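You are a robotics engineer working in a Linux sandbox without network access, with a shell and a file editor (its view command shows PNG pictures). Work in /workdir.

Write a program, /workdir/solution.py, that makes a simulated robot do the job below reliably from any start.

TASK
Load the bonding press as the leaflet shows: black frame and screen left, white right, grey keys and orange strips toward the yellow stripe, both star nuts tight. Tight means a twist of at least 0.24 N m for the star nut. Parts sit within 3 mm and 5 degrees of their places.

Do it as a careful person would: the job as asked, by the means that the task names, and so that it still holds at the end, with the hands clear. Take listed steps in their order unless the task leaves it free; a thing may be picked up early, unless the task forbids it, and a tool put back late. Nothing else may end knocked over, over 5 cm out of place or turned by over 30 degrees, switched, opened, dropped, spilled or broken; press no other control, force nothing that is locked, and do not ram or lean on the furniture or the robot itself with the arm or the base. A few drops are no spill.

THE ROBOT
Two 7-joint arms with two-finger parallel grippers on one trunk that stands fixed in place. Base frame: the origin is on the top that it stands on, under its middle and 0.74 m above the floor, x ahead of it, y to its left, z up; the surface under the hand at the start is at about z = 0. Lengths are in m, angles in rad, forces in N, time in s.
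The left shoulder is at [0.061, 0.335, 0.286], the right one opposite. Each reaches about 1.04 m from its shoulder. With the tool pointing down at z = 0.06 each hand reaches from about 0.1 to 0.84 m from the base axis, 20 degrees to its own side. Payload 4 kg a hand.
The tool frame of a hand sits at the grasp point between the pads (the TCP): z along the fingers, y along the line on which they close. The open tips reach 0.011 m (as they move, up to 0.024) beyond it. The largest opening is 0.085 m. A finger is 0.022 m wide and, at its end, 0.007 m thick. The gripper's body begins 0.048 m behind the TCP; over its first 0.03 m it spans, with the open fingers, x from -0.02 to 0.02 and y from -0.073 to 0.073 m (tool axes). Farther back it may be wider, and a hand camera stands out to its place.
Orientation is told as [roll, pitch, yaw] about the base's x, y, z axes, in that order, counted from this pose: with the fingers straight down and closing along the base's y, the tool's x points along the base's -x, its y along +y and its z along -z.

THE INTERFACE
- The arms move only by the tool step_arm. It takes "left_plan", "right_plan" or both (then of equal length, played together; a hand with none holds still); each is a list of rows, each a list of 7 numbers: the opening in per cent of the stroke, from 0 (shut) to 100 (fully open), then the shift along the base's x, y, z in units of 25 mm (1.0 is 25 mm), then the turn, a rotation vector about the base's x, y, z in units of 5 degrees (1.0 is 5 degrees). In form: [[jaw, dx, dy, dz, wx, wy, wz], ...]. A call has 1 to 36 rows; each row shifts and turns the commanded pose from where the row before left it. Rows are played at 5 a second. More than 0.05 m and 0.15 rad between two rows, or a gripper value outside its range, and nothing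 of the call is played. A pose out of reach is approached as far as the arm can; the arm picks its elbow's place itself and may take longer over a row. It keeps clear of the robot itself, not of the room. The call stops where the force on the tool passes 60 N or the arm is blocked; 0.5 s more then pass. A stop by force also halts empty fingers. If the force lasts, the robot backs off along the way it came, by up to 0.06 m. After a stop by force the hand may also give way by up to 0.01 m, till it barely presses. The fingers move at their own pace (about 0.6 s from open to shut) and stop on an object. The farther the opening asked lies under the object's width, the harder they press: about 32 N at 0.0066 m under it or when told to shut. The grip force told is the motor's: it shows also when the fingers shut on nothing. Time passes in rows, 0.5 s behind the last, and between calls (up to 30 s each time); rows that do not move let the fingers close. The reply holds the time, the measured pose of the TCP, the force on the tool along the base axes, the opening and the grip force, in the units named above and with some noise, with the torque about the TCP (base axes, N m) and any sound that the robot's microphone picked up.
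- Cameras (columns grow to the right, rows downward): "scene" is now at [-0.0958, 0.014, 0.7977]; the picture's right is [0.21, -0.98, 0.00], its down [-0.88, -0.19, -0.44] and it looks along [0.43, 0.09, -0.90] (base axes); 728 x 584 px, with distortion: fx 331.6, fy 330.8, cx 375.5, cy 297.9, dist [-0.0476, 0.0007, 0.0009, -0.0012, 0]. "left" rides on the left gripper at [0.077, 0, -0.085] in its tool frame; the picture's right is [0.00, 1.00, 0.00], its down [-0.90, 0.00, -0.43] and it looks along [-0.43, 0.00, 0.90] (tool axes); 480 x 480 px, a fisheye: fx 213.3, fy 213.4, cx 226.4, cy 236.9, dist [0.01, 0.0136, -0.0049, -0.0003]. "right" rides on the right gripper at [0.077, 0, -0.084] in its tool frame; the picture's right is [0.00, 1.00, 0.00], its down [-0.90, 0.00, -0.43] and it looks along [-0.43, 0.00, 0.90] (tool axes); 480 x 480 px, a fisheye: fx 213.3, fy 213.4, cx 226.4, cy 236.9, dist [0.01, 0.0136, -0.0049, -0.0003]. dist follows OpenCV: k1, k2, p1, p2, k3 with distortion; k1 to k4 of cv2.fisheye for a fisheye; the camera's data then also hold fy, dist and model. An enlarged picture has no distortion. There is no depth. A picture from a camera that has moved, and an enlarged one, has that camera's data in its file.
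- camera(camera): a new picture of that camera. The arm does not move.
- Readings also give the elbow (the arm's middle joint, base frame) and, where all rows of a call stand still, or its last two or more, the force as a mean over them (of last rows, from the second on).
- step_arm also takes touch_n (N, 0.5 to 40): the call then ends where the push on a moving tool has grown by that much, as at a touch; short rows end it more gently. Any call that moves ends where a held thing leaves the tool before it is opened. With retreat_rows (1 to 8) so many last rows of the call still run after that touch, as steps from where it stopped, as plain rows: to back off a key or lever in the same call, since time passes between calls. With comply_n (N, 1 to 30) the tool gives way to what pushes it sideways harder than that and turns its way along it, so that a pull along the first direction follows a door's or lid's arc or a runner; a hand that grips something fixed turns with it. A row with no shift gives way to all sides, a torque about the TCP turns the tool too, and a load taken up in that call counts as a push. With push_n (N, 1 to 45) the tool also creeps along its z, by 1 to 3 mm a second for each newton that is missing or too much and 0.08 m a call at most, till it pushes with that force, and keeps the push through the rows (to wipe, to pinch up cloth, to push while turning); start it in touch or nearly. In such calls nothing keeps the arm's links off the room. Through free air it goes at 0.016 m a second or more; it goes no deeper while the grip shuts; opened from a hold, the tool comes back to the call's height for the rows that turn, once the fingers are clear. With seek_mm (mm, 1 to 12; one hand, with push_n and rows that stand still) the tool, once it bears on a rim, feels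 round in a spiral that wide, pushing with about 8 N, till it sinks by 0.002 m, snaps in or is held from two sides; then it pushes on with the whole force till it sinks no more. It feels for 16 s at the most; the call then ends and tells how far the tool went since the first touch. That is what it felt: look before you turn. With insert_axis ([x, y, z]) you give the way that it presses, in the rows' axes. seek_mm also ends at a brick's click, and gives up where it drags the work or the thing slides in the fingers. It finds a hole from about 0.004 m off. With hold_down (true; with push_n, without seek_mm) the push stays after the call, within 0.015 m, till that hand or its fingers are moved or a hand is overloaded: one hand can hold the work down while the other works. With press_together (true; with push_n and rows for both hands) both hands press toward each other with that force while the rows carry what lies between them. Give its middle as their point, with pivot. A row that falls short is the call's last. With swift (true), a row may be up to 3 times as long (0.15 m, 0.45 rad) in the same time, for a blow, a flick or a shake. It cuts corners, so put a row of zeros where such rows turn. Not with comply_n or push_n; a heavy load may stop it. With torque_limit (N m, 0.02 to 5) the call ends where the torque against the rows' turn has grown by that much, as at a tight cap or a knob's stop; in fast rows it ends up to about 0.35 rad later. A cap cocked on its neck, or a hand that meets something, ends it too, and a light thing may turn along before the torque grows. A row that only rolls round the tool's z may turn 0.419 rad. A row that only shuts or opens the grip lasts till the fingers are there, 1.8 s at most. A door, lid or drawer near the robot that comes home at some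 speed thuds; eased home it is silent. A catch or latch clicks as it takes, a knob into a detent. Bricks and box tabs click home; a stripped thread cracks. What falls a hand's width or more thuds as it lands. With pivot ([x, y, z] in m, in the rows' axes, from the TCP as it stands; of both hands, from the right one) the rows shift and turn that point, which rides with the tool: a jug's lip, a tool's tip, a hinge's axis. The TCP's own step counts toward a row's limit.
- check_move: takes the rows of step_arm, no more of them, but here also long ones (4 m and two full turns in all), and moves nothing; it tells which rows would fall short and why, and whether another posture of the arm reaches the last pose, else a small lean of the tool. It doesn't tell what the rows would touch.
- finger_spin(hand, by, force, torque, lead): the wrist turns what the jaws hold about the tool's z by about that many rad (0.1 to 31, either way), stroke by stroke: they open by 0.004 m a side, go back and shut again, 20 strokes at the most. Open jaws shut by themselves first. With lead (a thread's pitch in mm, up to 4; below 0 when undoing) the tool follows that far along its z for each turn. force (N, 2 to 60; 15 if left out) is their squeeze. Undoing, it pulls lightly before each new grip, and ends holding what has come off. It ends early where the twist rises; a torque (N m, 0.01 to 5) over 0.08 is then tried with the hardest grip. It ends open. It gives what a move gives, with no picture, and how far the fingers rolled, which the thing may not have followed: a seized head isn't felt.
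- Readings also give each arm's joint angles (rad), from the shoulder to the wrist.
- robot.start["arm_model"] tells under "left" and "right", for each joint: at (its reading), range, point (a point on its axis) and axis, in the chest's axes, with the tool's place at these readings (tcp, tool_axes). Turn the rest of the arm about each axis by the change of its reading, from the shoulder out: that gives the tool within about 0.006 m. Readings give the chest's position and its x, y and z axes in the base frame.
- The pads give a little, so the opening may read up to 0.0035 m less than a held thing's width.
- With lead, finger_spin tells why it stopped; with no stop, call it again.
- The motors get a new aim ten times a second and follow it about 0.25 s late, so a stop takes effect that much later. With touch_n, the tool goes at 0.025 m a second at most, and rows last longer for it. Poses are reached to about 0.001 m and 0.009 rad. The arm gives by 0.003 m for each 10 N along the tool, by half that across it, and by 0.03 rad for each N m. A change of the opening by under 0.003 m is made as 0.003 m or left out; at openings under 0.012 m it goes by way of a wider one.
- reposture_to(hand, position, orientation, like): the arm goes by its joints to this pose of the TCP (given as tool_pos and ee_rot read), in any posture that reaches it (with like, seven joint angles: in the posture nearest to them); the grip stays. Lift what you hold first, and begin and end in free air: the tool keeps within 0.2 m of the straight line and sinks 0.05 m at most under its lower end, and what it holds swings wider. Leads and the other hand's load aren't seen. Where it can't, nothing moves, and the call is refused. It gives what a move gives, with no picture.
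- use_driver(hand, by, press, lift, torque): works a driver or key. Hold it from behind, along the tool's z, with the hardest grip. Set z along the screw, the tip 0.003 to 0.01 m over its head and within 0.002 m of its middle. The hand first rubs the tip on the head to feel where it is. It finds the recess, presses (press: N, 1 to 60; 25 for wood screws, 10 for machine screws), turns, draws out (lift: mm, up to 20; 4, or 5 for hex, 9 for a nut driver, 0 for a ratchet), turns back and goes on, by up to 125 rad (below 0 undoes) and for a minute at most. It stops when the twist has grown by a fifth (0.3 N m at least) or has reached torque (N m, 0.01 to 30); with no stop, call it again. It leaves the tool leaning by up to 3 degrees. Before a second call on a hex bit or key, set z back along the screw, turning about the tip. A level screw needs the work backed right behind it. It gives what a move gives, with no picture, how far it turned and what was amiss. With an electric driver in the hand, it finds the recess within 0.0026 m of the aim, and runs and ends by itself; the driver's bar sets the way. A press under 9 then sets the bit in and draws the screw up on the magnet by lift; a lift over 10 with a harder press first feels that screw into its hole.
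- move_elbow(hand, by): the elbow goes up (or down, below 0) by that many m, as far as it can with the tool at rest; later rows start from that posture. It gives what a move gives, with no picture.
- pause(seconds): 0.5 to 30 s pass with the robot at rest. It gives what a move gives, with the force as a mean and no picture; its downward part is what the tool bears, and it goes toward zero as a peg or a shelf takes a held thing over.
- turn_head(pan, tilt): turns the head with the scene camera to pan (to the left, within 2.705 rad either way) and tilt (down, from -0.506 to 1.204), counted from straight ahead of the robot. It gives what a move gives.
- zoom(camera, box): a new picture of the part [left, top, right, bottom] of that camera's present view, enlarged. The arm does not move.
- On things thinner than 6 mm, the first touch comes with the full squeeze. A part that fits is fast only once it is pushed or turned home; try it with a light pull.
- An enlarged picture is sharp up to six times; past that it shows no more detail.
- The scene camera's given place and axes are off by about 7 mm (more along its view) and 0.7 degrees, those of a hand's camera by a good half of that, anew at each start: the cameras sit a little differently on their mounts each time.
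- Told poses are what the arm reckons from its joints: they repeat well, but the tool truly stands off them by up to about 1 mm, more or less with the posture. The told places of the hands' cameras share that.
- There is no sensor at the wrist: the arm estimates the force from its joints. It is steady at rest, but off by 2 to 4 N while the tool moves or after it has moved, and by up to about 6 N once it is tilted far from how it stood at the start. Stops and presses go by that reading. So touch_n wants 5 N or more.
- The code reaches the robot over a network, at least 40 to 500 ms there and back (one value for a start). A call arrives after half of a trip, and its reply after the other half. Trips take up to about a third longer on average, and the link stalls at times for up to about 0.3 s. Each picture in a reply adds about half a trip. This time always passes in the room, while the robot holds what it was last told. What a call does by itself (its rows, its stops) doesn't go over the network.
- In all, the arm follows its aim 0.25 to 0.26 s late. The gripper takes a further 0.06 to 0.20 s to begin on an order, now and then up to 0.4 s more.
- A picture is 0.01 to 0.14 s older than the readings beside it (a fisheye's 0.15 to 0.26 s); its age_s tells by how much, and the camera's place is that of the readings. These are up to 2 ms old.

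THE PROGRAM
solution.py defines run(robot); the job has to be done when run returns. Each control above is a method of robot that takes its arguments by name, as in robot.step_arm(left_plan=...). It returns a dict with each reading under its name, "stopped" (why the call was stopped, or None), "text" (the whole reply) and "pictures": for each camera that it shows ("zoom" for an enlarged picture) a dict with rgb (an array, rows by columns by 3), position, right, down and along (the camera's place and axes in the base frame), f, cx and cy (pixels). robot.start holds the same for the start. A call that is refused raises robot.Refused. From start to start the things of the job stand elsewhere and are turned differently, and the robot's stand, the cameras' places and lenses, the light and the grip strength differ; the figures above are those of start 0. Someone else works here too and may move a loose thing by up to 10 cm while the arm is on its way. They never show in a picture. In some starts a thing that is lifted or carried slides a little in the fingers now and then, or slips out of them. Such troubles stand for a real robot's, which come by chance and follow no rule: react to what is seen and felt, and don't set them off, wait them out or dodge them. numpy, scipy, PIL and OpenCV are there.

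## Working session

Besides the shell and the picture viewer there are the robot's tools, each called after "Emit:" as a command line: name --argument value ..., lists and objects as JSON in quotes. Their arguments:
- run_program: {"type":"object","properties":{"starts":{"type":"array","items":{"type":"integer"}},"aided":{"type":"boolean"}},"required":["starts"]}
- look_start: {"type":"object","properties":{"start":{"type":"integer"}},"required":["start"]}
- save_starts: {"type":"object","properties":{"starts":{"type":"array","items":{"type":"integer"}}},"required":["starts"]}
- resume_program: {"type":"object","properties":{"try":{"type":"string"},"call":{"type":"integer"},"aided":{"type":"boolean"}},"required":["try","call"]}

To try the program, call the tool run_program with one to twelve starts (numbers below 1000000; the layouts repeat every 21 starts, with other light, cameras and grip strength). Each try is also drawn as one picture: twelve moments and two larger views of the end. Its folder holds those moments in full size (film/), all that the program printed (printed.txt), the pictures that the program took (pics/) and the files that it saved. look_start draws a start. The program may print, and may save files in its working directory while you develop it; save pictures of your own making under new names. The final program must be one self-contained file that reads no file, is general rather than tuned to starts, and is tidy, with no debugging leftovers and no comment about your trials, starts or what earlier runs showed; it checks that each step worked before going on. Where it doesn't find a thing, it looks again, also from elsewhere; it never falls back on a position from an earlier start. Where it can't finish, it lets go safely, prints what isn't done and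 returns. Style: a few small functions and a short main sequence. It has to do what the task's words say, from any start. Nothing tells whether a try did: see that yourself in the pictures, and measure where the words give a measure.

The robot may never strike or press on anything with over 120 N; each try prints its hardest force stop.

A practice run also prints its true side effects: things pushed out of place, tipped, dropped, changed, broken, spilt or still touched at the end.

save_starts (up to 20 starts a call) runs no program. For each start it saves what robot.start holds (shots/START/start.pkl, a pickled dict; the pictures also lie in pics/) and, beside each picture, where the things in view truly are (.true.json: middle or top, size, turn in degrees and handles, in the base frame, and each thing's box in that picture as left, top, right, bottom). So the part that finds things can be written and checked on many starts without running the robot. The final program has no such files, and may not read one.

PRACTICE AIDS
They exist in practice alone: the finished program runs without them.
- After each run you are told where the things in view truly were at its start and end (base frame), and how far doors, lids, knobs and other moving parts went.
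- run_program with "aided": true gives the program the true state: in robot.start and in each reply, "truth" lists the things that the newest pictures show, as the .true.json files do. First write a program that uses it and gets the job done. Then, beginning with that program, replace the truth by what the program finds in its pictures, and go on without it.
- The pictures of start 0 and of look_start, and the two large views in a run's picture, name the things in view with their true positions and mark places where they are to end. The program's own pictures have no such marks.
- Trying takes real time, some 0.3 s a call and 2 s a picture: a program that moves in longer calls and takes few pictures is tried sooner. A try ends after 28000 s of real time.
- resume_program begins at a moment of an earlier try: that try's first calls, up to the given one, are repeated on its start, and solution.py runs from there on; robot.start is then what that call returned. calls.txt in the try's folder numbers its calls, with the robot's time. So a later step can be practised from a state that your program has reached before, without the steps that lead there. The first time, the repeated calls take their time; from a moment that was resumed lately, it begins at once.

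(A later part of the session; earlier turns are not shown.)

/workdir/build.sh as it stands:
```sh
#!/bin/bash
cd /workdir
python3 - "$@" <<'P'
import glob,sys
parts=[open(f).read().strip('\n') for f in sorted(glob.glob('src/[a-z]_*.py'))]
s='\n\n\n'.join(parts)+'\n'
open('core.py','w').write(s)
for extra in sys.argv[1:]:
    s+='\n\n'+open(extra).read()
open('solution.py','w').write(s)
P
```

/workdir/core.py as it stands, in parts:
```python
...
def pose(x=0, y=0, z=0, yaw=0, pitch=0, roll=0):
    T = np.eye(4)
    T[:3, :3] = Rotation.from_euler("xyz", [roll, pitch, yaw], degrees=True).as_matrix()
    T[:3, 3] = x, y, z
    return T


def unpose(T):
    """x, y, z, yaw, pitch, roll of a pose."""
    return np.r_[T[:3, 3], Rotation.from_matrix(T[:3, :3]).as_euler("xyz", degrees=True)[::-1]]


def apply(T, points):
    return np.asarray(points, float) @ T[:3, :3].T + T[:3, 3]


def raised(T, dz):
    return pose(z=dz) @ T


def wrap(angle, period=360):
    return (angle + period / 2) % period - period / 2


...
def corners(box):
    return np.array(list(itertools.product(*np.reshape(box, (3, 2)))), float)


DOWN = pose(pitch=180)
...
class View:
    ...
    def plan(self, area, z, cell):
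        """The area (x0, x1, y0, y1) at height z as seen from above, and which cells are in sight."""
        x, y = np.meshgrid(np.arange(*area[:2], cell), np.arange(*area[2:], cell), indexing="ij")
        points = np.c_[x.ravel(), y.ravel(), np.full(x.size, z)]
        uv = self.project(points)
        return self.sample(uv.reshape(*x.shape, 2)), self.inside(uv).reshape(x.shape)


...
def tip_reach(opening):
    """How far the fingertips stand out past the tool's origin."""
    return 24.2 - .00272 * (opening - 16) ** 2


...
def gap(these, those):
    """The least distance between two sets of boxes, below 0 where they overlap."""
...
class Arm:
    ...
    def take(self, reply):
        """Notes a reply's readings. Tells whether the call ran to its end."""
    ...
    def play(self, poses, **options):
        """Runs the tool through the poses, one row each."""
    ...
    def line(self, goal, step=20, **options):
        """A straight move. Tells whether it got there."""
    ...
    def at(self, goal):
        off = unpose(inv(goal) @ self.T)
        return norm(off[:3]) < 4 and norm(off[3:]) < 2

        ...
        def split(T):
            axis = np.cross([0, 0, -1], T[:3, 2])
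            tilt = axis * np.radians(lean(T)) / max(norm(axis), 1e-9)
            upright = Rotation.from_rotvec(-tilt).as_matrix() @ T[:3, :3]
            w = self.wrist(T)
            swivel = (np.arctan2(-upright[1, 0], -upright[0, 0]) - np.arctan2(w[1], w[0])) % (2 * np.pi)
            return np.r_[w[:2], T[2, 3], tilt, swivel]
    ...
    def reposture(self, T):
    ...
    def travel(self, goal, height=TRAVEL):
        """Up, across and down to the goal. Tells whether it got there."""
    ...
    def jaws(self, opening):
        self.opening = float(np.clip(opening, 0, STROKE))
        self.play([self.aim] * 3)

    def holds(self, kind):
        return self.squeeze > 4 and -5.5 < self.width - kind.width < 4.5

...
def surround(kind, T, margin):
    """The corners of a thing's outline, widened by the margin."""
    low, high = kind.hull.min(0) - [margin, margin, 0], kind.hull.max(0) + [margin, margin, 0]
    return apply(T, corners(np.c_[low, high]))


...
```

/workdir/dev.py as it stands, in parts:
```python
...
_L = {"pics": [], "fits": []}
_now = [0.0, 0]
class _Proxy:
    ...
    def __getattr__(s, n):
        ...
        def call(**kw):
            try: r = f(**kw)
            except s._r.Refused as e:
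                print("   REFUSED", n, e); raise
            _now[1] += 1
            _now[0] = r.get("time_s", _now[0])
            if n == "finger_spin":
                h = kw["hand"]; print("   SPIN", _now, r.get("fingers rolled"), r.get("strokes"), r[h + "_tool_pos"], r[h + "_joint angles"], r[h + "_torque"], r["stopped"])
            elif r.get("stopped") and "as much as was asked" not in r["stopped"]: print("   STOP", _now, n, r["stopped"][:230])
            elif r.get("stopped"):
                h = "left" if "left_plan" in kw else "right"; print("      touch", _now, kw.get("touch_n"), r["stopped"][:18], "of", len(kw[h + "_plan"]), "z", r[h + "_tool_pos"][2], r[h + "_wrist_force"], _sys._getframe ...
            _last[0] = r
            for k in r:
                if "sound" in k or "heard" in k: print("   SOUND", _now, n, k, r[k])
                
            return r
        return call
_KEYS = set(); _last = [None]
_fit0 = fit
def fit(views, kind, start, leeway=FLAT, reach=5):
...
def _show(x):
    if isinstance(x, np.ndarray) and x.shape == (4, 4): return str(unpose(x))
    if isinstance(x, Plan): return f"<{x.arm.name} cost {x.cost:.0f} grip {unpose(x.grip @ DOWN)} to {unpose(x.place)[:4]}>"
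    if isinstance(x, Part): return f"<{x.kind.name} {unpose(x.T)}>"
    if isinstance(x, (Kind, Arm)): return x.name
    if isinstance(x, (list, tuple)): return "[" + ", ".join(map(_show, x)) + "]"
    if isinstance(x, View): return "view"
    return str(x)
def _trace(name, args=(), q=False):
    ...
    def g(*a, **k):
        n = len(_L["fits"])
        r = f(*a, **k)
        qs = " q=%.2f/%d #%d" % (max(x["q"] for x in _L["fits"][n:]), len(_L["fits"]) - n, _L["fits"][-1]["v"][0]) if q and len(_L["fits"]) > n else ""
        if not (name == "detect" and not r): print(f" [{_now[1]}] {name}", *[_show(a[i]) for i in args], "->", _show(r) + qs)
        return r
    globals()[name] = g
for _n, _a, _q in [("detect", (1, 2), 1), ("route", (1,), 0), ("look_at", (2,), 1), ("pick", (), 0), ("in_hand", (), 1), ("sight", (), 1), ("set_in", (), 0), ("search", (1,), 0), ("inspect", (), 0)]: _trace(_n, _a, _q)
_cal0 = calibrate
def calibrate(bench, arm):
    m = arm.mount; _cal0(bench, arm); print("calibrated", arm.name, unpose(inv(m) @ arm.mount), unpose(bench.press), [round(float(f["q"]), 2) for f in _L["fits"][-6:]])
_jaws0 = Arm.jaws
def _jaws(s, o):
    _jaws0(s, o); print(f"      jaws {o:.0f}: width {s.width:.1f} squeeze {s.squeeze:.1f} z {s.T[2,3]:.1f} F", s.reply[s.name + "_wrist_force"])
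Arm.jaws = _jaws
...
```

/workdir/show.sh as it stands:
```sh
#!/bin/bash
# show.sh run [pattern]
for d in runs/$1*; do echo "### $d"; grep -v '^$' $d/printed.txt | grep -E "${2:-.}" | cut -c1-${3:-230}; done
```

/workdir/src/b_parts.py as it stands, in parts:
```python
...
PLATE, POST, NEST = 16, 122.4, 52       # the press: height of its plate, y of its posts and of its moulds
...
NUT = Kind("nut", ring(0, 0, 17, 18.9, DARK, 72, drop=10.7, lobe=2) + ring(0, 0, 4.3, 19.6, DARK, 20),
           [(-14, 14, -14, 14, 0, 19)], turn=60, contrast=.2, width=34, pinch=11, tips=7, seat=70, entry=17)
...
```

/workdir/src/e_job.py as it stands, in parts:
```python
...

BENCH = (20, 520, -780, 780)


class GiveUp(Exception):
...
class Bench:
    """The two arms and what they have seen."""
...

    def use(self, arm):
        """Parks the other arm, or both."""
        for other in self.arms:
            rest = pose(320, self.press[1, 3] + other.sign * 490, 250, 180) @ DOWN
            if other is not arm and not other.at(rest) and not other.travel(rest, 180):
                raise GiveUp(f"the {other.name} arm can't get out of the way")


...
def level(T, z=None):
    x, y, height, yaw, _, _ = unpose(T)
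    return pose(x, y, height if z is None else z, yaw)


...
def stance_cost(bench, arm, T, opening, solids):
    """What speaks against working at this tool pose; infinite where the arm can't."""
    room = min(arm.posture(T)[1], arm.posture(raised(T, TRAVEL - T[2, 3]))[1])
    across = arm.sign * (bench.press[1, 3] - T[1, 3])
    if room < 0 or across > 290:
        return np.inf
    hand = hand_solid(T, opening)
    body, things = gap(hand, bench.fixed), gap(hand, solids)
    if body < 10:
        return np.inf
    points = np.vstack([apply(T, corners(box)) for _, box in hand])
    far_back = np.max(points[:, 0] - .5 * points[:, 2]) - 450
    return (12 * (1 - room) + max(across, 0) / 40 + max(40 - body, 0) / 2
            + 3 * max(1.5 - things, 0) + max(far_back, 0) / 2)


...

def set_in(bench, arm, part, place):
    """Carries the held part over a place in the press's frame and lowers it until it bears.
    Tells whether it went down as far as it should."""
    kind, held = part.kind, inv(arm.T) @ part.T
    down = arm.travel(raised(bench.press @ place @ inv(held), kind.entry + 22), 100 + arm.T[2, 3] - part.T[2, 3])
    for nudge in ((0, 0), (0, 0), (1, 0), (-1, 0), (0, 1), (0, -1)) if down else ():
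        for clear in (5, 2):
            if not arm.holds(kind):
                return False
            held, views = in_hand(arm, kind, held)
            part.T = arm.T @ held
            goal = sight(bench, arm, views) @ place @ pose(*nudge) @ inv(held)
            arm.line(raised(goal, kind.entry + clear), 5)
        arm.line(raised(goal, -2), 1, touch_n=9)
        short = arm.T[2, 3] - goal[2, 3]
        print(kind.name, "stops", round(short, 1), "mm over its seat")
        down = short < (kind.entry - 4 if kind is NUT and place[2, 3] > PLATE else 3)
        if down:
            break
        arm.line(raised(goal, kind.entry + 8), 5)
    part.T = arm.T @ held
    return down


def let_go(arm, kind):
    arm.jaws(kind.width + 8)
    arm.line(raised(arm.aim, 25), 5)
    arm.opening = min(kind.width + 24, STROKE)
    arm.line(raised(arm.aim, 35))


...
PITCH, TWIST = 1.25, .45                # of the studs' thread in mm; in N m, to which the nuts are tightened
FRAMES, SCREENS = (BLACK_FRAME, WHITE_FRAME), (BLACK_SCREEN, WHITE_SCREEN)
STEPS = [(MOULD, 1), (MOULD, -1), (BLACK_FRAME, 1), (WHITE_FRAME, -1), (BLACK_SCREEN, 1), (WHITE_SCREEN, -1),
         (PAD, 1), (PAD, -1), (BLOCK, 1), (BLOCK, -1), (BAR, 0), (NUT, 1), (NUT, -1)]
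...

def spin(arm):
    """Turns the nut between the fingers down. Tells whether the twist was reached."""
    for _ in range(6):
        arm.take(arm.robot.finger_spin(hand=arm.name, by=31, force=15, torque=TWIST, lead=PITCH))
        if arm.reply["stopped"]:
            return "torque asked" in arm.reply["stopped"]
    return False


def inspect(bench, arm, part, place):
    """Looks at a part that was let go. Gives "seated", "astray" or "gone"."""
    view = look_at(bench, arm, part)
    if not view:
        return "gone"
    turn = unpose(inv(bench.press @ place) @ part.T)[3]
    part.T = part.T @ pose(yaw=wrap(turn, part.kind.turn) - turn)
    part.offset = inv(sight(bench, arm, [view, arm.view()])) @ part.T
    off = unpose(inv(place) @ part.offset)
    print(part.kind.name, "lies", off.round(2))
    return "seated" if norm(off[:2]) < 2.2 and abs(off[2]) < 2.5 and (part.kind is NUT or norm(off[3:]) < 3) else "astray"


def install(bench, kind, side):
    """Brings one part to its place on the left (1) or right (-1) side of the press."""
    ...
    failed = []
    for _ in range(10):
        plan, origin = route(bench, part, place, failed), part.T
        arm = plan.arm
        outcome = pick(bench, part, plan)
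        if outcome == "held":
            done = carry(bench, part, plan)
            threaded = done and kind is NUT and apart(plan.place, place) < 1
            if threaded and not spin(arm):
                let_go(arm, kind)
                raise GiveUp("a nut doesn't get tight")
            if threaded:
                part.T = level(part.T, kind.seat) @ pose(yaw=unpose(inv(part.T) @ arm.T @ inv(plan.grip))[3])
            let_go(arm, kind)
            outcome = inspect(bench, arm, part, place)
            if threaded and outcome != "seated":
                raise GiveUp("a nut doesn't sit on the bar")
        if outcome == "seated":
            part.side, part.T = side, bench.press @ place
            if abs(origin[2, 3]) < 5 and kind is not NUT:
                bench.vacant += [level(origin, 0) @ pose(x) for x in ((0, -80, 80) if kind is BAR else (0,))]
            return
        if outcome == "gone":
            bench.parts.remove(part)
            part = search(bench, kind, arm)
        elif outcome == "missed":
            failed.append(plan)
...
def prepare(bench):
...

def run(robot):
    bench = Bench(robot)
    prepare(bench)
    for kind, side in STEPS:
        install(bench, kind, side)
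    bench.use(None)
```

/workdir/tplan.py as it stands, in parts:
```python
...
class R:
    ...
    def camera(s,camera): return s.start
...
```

```bash
cd /workdir && python3 - <<'E'
p='src/e_job.py'; s=open(p).read()
def rep(a,b):
    global s
    assert s.count(a)==1,(s.count(a),a)
    s=s.replace(a,b)
rep('''    body, things = gap(hand, bench.fixed), gap(hand, solids)
    if body < 10:
        return np.inf
    points = np.vstack([apply(T, corners(box)) for _, box in hand])
    far_back = np.max(points[:, 0] - .5 * points[:, 2]) - 450
    return (12 * (1 - room) + max(across, 0) / 40 + max(40 - body, 0) / 2
            + 3 * max(1.5 - things, 0) + max(far_back, 0) / 2)
''','''    body = gap(hand, bench.fixed)
    if body < 10:
        return np.inf
    things = gap(hand, [*solids, (bench.press, CARTONS)])
    leaflet = gap(hand, [(bench.press @ pose(185, pitch=27), LEAFLET)])
    return (12 * (1 - room) + max(across, 0) / 40 + max(40 - body, 0) / 2
            + 3 * max(1.5 - things, 0) + max(-leaflet, 0) / 2)
''')
rep('''BENCH = (20, 520, -780, 780)
''','''BENCH = (20, 520, -780, 780)            # where parts may lie
CARTONS = (252, 460, -700, 700, 0, 106) # room left for what stands behind the press
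LEAFLET = (0, 200, -240, 240, 0, 300)
''')
rep('''def set_in(bench''','''def bear_down(arm, goal, slack):
    """Lowers the tool until it bears, and wriggles under a light push if that comes too soon.
    Tells whether it got within the slack of the goal."""
    arm.line(raised(goal, -2), 1, touch_n=9)
    if arm.T[2, 3] - goal[2, 3] > slack - .7:
        pushed = raised(goal, arm.T[2, 3] - goal[2, 3] - 3)
        arm.play([pushed, *(pose(2 * np.cos(a), 2 * np.sin(a)) @ pushed for a in np.arange(0, 8, .5)), pushed])
        arm.line(raised(goal, -2), 1, touch_n=9)
    return arm.T[2, 3] - goal[2, 3] < slack


def set_in(bench''')
rep('''        arm.line(raised(goal, -2), 1, touch_n=9)
        short = arm.T[2, 3] - goal[2, 3]
        print(kind.name, "stops", round(short, 1), "mm over its seat")
        down = short < (kind.entry - 4 if kind is NUT and place[2, 3] > PLATE else 3)
''','''        down = bear_down(arm, goal, kind.entry - 5 if kind is NUT and place[2, 3] > PLATE else 2.5)
''')
a=s.index('def spin('); b=s.index('def inspect(')
s=s[:a]+'''def resists(arm, nut):
    """Turns the nut on with the hardest grip. Tells whether the fingers slid over it instead."""
    def look():
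        view = arm.view(zoom=surround(NUT, nut.T, 15))
        fits = [fit([view], NUT, nut.T @ pose(yaw=yaw), (3, 3, 3, 10, .2, .2)) for yaw in range(0, 60, 12)]
        nut.T, match = max(fits, key=lambda f: f[1])
        return unpose(nut.T)[3] if match > .4 else np.nan

    arm.opening = NUT.width + 14
    arm.line(arm.aim @ pose(yaw=-arm.sign * np.degrees(arm.joints[6]) * .9))
    before = look()
    for _ in range(3):
        arm.jaws(0)
        gripped = arm.holds(NUT)
        turned = arm.play([arm.aim @ pose(yaw=yaw) for yaw in range(2, 31, 2)])
        arm.jaws(NUT.width + 14)
        before, moved = look(), before
        if gripped and turned and abs(wrap(before - moved, 60)) < 5:
            return True
    return False


def tighten(arm, nut):
    """Runs the nut down its stud. Tells whether it is tight."""
    for call in range(6):
        arm.take(arm.robot.finger_spin(hand=arm.name, by=31, force=15, torque=TWIST, lead=PITCH))
        if (arm.reply["stopped"] or call > 2) and resists(arm, nut):
            return True
    return False


'''+s[b:]
rep('''    print(part.kind.name, "lies", off.round(2))
    return "seated" if norm(off[:2]) < 2.2 and abs(off[2]) < 2.5 and (part.kind is NUT or norm(off[3:]) < 3) else "astray"
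''','''    true = part.kind is NUT or abs(off[3]) < 3 and norm(off[4:]) < 2
    return "seated" if true and norm(off[:2]) < 2.2 and abs(off[2]) < 2.5 else "astray"
''')
rep('''            if threaded and not spin(arm):
                let_go(arm, kind)
                raise GiveUp("a nut doesn't get tight")
            if threaded:
                part.T = level(part.T, kind.seat) @ pose(yaw=unpose(inv(part.T) @ arm.T @ inv(plan.grip))[3])
            let_go(arm, kind)
            outcome = inspect(bench, arm, part, place)
            if threaded and outcome != "seated":
                raise GiveUp("a nut doesn't sit on the bar")
''','''            if threaded:
                part.T = level(part.T, kind.seat)
                done = tighten(arm, part)
            let_go(arm, kind)
            outcome = inspect(bench, arm, part, place)
            if threaded and not (done and outcome == "seated"):
                raise GiveUp("a nut doesn't get tight on the bar")
''')
a=s.index('def run(')
s=s[:a]+'''def withdraw(bench):
    """Sets down whatever is still held and takes both hands away."""
    for arm in bench.arms:
        if arm.squeeze > 4 and arm.width > 10:
            arm.line(raised(arm.aim, 20 - arm.aim[2, 3]), 2, touch_n=9)
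            arm.jaws(arm.width + 10)
    for arm in bench.arms:
        bench.park(arm)


def run(robot):
    bench, todo = Bench(robot), list(STEPS)
    try:
        prepare(bench)
        while todo:
            install(bench, *todo[0])
            todo.pop(0)
        print("The press is loaded and both nuts are tight.")
    except (GiveUp, robot.Refused) as reason:
        print(f"Stopped: {reason}. Not done:", ", ".join(f"{kind.name} ({SIDES[side]})" for kind, side in todo))
    withdraw(bench)
'''
rep('''    def use(self, arm):
        """Parks the other arm, or both."""
        for other in self.arms:
            rest = pose(320, self.press[1, 3] + other.sign * 490, 250, 180) @ DOWN
            if other is not arm and not other.at(rest) and not other.travel(rest, 180):
                raise GiveUp(f"the {other.name} arm can't get out of the way")
''','''    def park(self, arm):
        rest = pose(320, self.press[1, 3] + arm.sign * 490, 250, 180) @ DOWN
        return arm.at(rest) or arm.travel(rest, 180)

    def use(self, arm):
        """Parks the other arm, or both."""
        for other in self.arms:
            if other is not arm and not (self.park(other) or self.park(other)):
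                raise GiveUp(f"the {other.name} arm can't get out of the way")
''')
rep('''FRAMES, SCREENS =''','''SIDES = {1: "left", -1: "right", 0: "across"}
FRAMES, SCREENS =''')
open(p,'w').write(s)

p='dev.py'; s=open(p).read()
rep('''            _last[0] = r
''','''            _last[0] = r
            if r.get("truth") and n in ("camera", "zoom"): _truth[0] = r["truth"]
''')
rep('''_KEYS = set();''','''_truth = [[]]
def _true(kind, T):
    w = kind.name.split()
    c = [t for t in _truth[0] if all(x in t["name"] for x in w) and "rest" not in t["name"] and "leaflet" not in t["name"]]
    if not c: return "truth ?"
    t = min(c, key=lambda t: norm(np.array(t["centre"]) * 1000 - T[:3, 3]))
    return f"truth {np.rint(np.array(t['centre']) * 1000).astype(int)} {t['yaw']} t{t['tilt']}"
_KEYS = set();''')
rep('''        if not (name == "detect" and not r): print(f" [{_now[1]}] {name}", *[_show(a[i]) for i in args], "->", _show(r) + qs)''',
'''        if name == "inspect": qs += " " + _true(a[2].kind, a[2].T) + ("" if a[2].offset is None else " lies " + _show(inv(a[3]) @ a[2].offset))
        if name == "look_at": qs += " " + _true(a[2].kind, a[2].T)
        if name == "resists": qs += " " + _true(NUT, a[1].T) + " " + str([round(float(unpose(f["T"])[3] % 60), 1) for f in _L["fits"][n:] if f["q"] > .55])
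        if name == "bear_down": qs += " short %.1f" % (a[0].T[2, 3] - a[1][2, 3])
        if not (name == "detect" and not r): print(f" [{_now[1]}] {name}", *[_show(a[i]) for i in args], "->", _show(r) + qs)''')
rep('''("inspect", (), 0)]''','''("inspect", (), 0), ("bear_down", (), 0), ("resists", (), 1)]''')
rep('''F", s.reply[s.name + "_wrist_force"])''','''F", s.reply[s.name + "_wrist_force"], "tq before", tq)''')
rep('''    _jaws0(s, o);''','''    tq = s.reply[s.name + "_torque"][2]; _jaws0(s, o);''')
open(p,'w').write(s)
E
./build.sh dev.py; python3 tplan.py 1 5 11 12 13 16 17 19
```

```text
1 press [266. 145.  -1.] q 0.95 n=13:  | mould-1 r c11 t-25 s-0 | black frame1 l c24 t-30 s-0 | white frame-1 l c32 t-10 s-18 | bar0 l c42 t-0 s0 | nut1 l c5 t-0 s-0 RELAY | nut-1 r c8 t15 s-0 RELAY 3s
5 press [261.  50.  -1.] q 0.96 n=13:  | mould1 l c8 t-20 s0 | mould-1 r c12 t-25 s-0 | white frame-1 l c42 t-15 s-18 | pad-1 r c22 t-25 s-0 | block1 r c33 t-15 s0 1s
11 press [260. -66.   0.] q 0.95 n=13:  | mould1 l c7 t-15 s-0 | mould-1 r c7 t-15 s-0 | white frame-1 l c19 t-20 s0 | pad-1 r c17 t-20 s-0 | nut1 l c17 t-30 s-0 RELAY | nut-1 r c8 t15 s-0 RELAY 2s
12 press [261. 155.  -0.] q 0.96 n=13:  | mould-1 r c13 t-30 s-0 | black frame1 l c17 t-20 s-0 | white frame-1 l c22 t-10 s0 | pad-1 r c13 t-15 s-0 | nut1 l c10 t10 s-0 RELAY 1s
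13 press [204. 100.  -0.] q 0.98 n=13:  | mould1 l c6 t-15 s-0 | mould-1 r c7 t-15 s-0 | white frame-1 l c22 t-25 s0 RELAY | black screen1 l c20 t5 s0 | pad1 r c14 t-15 s-0 | nut1 l c8 t-0 s-0 RELAY 2s
16 press [242. 158.  -1.] q 0.96 n=13:  | mould1 l c7 t-15 s-0 | mould-1 r c30 t-45 s18 | black frame1 l c13 t-15 s-0 | pad-1 r c13 t-15 s-0 | nut1 l c6 t-0 s-0 RELAY 1s
17 press [263. 152.   0.] q 0.97 n=13:  | black frame1 l c13 t-15 s-0 | pad-1 r c15 t-15 s-0 | bar0 r c22 t-0 s0 | nut1 l c6 t-0 s0 RELAY 2s
19 press [265. -49.  -0.] q 0.96 n=13:  | white frame-1 l c18 t-15 s0 | pad-1 r c14 t-15 s-0 | block-1 r c68 t-0 s0 1s
```

```bash
cd /workdir && python3 - <<'E'
import cv2,numpy as np,glob
ims=[cv2.resize(cv2.imread(glob.glob(f'shots/{s}/pics/*scene.png')[0])[y:y+230,x:x+330],None,fx=2.2,fy=2.2,interpolation=cv2.INTER_CUBIC) for s,x,y in ((1,200,170),(19,300,170))]
cv2.imwrite('view/s1316.png',np.hstack(ims))
E
grep -E "^[0-9]+$|bridge" view/truth.txt | paste - - | awk '{print $1,$4,$5,$10}' | tr '\n' ';'; awk '/^19$/,/^20$/' view/truth.txt
```

```text
0 [0.417, 0.146, -85.0;1 [0.363, 0.168, -92.0;2 [0.414, -0.15, -84.0;3 [0.403, 0.137, -76.0;4 [0.411, -0.063, -80.0;5 [0.372, 0.057, -88.0;6 [0.37, 0.145, -92.0;7 [0.418, -0.159, -104.0;8 [0.398, -0.106, -90.0;9 [0.415, -0.05, -91.0;10 [0.434, 0.032, -90.0;11 [0.405, -0.075, -93.0;12 [0.408, 0.126, -85.0;13 [0.338, 0.077, -90.0;14 [0.417, 0.049, -86.0;15 [0.428, 0.037, -88.0;16 [0.396, 0.124, -74.0;17 [0.367, 0.118, -92.0;18 [0.385, -0.127, -82.0;19 [0.38, -0.131, -101.0;19
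    alignment mould [0.198, -0.527, 0.014] [0.072, 0.14, 0.027] 74.0 0
    alignment mould [0.312, 0.442, 0.014] [0.072, 0.14, 0.027] 52.0 0
    black front screen [0.39, 0.276, 0.016] [0.055, 0.12, 0.004] 99.0 0
    black phone frame [0.26, 0.161, 0.017] [0.058, 0.123, 0.006] -81.0 0
    bridge bar [0.38, -0.131, 0.006] [0.274, 0.024, 0.012] -101.0 0
    press leaflet [0.607, -0.034, 0.133] [0.42, 0.193, 0.265] -95.0 0
    pressure block [0.365, -0.36, 0.01] [0.057, 0.122, 0.02] 177.0 0
    pressure block [0.473, -0.435, 0.01] [0.057, 0.122, 0.02] -14.0 0
    sealed cragfil carton [0.617, -0.485, 0.052] [0.1, 0.165, 0.103] -92.0 0
    sealed cragfil carton [0.621, -0.355, 0.052] [0.1, 0.165, 0.103] -89.0 0
    silicone pad [0.248, -0.292, 0.017] [0.057, 0.122, 0.005] -88.0 0
    silicone pad [0.252, -0.386, 0.017] [0.057, 0.122, 0.005] -88.0 0
    star nut [0.07, -0.193, 0.01] [0.035, 0.035, 0.019] 162.0 0
    star nut [0.458, 0.371, 0.01] [0.035, 0.035, 0.019] 130.0 0
    white front screen [0.404, 0.183, 0.016] [0.055, 0.12, 0.004] -81.0 0
    white phone frame [0.245, 0.254, 0.017] [0.058, 0.123, 0.006] 99.0 0
```

View /workdir/view/s1316.png

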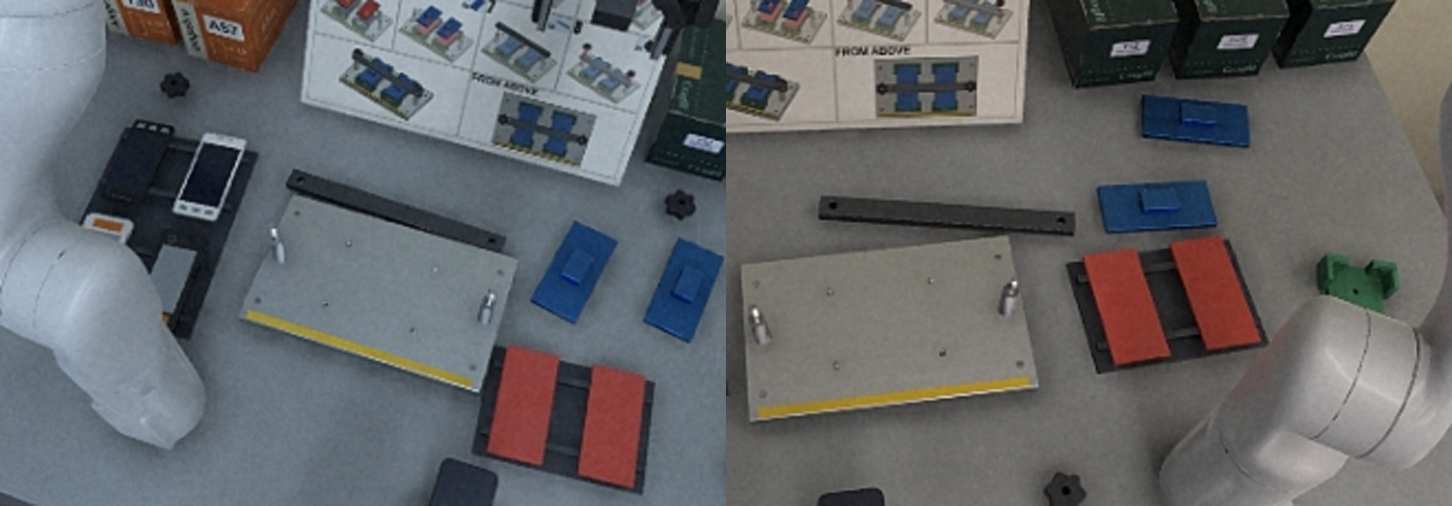

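```bash
cd /workdir && cat > x_bar.py <<'E'
def _run0(robot):
    bench = Bench(robot); bench.press = pose(258, 150)
    for arm in bench.arms:
        arm.line(pose(min(arm.T[0, 3], 400), arm.T[1, 3], 340) @ DOWN)
        arm.reposture(pose(320, arm.sign * 420, 300, 180) @ DOWN)
    arm = bench.arms[1]; calibrate(bench, arm)
    def bar():
        r = robot.camera(camera="right")
        return [(t["centre"], t["yaw"], t["tilt"]) for t in r["truth"] if t["name"] == "bridge bar"]
    def say(x): print(x, unpose(arm.T @ DOWN), arm.reply["right_wrist_force"], "w %.1f" % arm.width, bar())
    px = bench.press[0, 3]
    # finger profile against the plate's front edge (towards the stripe), clear of the bar
    arm.opening = 34
    for z in (13, 10, 7, 4, 2):
        T = pose(px - 85 - 17 - 7 - 12, 150, z + tip_reach(34), 90) @ DOWN
        if z == 13: arm.travel(T)
        else: arm.line(T, 2)
        arm.line(pose(20) @ T, 1, touch_n=6); print("tips", z, "outer face at", round(px - 85 - arm.T[0, 3] - arm.width / 2, 1), arm.reply["right_wrist_force"]); arm.line(T, 3)
    arm.opening = 0
    T = pose(363, 168, 12 + tip_reach(0), 90) @ DOWN
    arm.travel(raised(T, 8)); say("over")
    for push in (3, 6):
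        arm.line(raised(T, -3), 1, touch_n=7); say("down")
        arm.line(raised(arm.T, -push), 1); say("push")
        arm.line(pose(12) @ arm.aim, 2); say("drag")
        arm.line(raised(arm.aim, 15), 3); say("up")
        b = bar()[0][0]; T = pose(b[0] * 1000, b[1] * 1000, 12 + tip_reach(0), 90) @ DOWN; arm.line(raised(T, 8))
E
./build.sh dev.py x_bar.py
```

```text
(no output)
```

Emit:
run_program --starts '[1]' --aided true

```text
start 1: the program ran to its end; ended at 119 s after 59 calls; force stops 0; side effects: none; picture: runs/015_start1/film.png
truly, at the start (base frame, m): alignment mould middle [0.201, 0.632, 0.014], turned -123.0 degrees; black phone frame middle [0.19, 0.382, 0.017], turned -85.0 degrees; black front screen middle [0.327, 0.489, 0.016], turned 95.0 degrees; silicone pad middle [0.176, -0.038, 0.017], turned -86.0 degrees; pressure block middle [0.355, -0.056, 0.01], turned -102.0 degrees; alignment mould middle [0.222, -0.328, 0.014], turned -114.0 degrees; white phone frame middle [0.182, 0.475, 0.017], turned 95.0 degrees; white front screen middle [0.336, 0.395, 0.016], turned -85.0 degrees; silicone pad middle [0.183, -0.131, 0.017], turned -86.0 degrees; pressure block middle [0.373, -0.182, 0.01], turned -100.0 degrees; bridge bar middle [0.363, 0.168, 0.006], turned -92.0 degrees; star nut middle [0.453, 0.5, 0.01], turned -30.0 degrees; star nut middle [0.48, -0.158, 0.01], turned -73.0 degrees; sealed ampelvo carton middle [0.611, 0.46, 0.051], turned -92.0 degrees; sealed ampelvo carton middle [0.619, 0.59, 0.051], turned -88.0 degrees; sealed ampelvo carton middle [0.615, 0.715, 0.051], turned -90.0 degrees
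truly, at the end (base frame, m): alignment mould middle [0.201, 0.632, 0.014], turned -123.0 degrees; black phone frame middle [0.19, 0.382, 0.017], turned -85.0 degrees; black front screen middle [0.327, 0.489, 0.016], turned 95.0 degrees; silicone pad middle [0.176, -0.038, 0.017], turned -86.0 degrees; pressure block middle [0.355, -0.056, 0.01], turned -102.0 degrees; alignment mould middle [0.222, -0.328, 0.014], turned -114.0 degrees; white phone frame middle [0.182, 0.475, 0.017], turned 95.0 degrees; white front screen middle [0.336, 0.395, 0.016], turned -85.0 degrees; silicone pad middle [0.183, -0.131, 0.017], turned -86.0 degrees; pressure block middle [0.373, -0.182, 0.01], turned -100.0 degrees; bridge bar middle [0.387, 0.171, 0.006], turned -89.0 degrees; star nut middle [0.453, 0.5, 0.01], turned -30.0 degrees; star nut middle [0.48, -0.158, 0.01], turned -73.0 degrees; press leaflet middle [0.583, 0.127, 0.133], turned -90.0 degrees; ribbed screen rest middle [0.256, 0.435, 0.007], turned -85.0 degrees; ribbed mat rest middle [0.18, -0.084, 0.007], turned -86.0 degrees
 0.006], -92.0, 0)]
down [363.2  168.3   35.9   90.3   -0.    -0.11] [-0.8, -1.6, 6.0] w 0.0 [([0.363, 0.168, 0.006], -92.0, 0)]
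push [363.2  168.3   35.9   90.3   -0.    -0.11] [-1.9, -3.5, 11.2] w 0.0 [([0.363, 0.168, 0.006], -92.0, 0)]
drag [375.4  170.6   35.8   90.3   -0.4   -0.17] [-1.3, 0.3, 10.5] w 0.0 [([0.374, 0.171, 0.006], -89.0, 0)]
up [374.9  168.6   44.1   90.3   -0.11  -0.11] [-0.1, 0.3, -0.7] w 0.0 [([0.374, 0.17, 0.006], -89.0, 0)]
      touch [110.6, 50] 7 stopped in row 12  of 12 z 0.036 [1.1, -0.8, 1.3] _run0
down [374.   170.2   36.    89.78   0.11   0.4 ] [1.1, -0.8, 1.3] w 0.0 [([0.374, 0.17, 0.006], -89.0, 0)]
push [374.   170.3   35.9   89.78  -0.     0.4 ] [-1.1, -4.2, 11.1] w 0.0 [([0.374, 0.17, 0.006], -89.0, 0)]
drag [387.   172.4   35.9   89.78  -0.     0.11] [-0.6, 0.6, 9.5] w 0.0 [([0.387, 0.172, 0.006], -89.0, 0)]
up [385.8  170.7   44.6   89.9    0.29   0.29] [1.1, -0.2, -1.3] w 0.0 [([0.387, 0.171, 0.006], -89.0, 0)]
END [119.1, 59] real 39 s cpu 1
```

```bash
cd /workdir && ./show.sh 015 . 200
```

```text
### runs/015_start1
calibrated right [ 1.12  1.34 -7.91 -0.03 -0.04 -0.06] [258.29 149.28   0.     0.63   0.     0.  ] [0.93, 0.67, 0.9, 0.68, 0.9, 0.7]
tips 13 outer face at -0.3 [-4.0, 0.8, -0.7]
      touch [66.9, 25] 6 stopped in row 17  of 21 z 0.0333 [-1.7, -0.2, -1.1] _run0
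tips 10 outer face at 5.3 [-1.7, -0.2, -1.1]
tips 7 outer face at -0.1 [-4.0, -0.3, 1.2]
      touch [82.8, 31] 6 stopped in row 21  of 21 z 0.0281 [-2.5, -1.7, 1.1] _run0
tips 4 outer face at 4.4 [-2.5, -1.7, 1.1]
      touch [88.7, 34] 6 stopped in row 12  of 21 z 0.0248 [-2.6, -0.2, -0.2] _run0
tips 2 outer face at 13.2 [-2.6, -0.2, -0.2]
over [363.2  168.3   42.9   90.3   -0.06   0.  ] [-0.4, -0.4, -0.6] w 0.0 [([0.363, 0.168, 0.006], -92.0, 0)]
down [363.2  168.3   35.9   90.3   -0.    -0.11] [-0.8, -1.6, 6.0] w 0.0 [([0.363, 0.168, 0.006], -92.0, 0)]
push [363.2  168.3   35.9   90.3   -0.    -0.11] [-1.9, -3.5, 11.2] w 0.0 [([0.363, 0.168, 0.006], -92.0, 0)]
drag [375.4  170.6   35.8   90.3   -0.4   -0.17] [-1.3, 0.3, 10.5] w 0.0 [([0.374, 0.171, 0.006], -89.0, 0)]
up [374.9  168.6   44.1   90.3   -0.11  -0.11] [-0.1, 0.3, -0.7] w 0.0 [([0.374, 0.17, 0.006], -89.0, 0)]
      touch [110.6, 50] 7 stopped in row 12  of 12 z 0.036 [1.1, -0.8, 1.3] _run0
down [374.   170.2   36.    89.78   0.11   0.4 ] [1.1, -0.8, 1.3] w 0.0 [([0.374, 0.17, 0.006], -89.0, 0)]
push [374.   170.3   35.9   89.78  -0.     0.4 ] [-1.1, -4.2, 11.1] w 0.0 [([0.374, 0.17, 0.006], -89.0, 0)]
drag [387.   172.4   35.9   89.78  -0.     0.11] [-0.6, 0.6, 9.5] w 0.0 [([0.387, 0.172, 0.006], -89.0, 0)]
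up [385.8  170.7   44.6   89.9    0.29   0.29] [1.1, -0.2, -1.3] w 0.0 [([0.387, 0.171, 0.006], -89.0, 0)]
END [119.1, 59] real 39 s cpu 1
```

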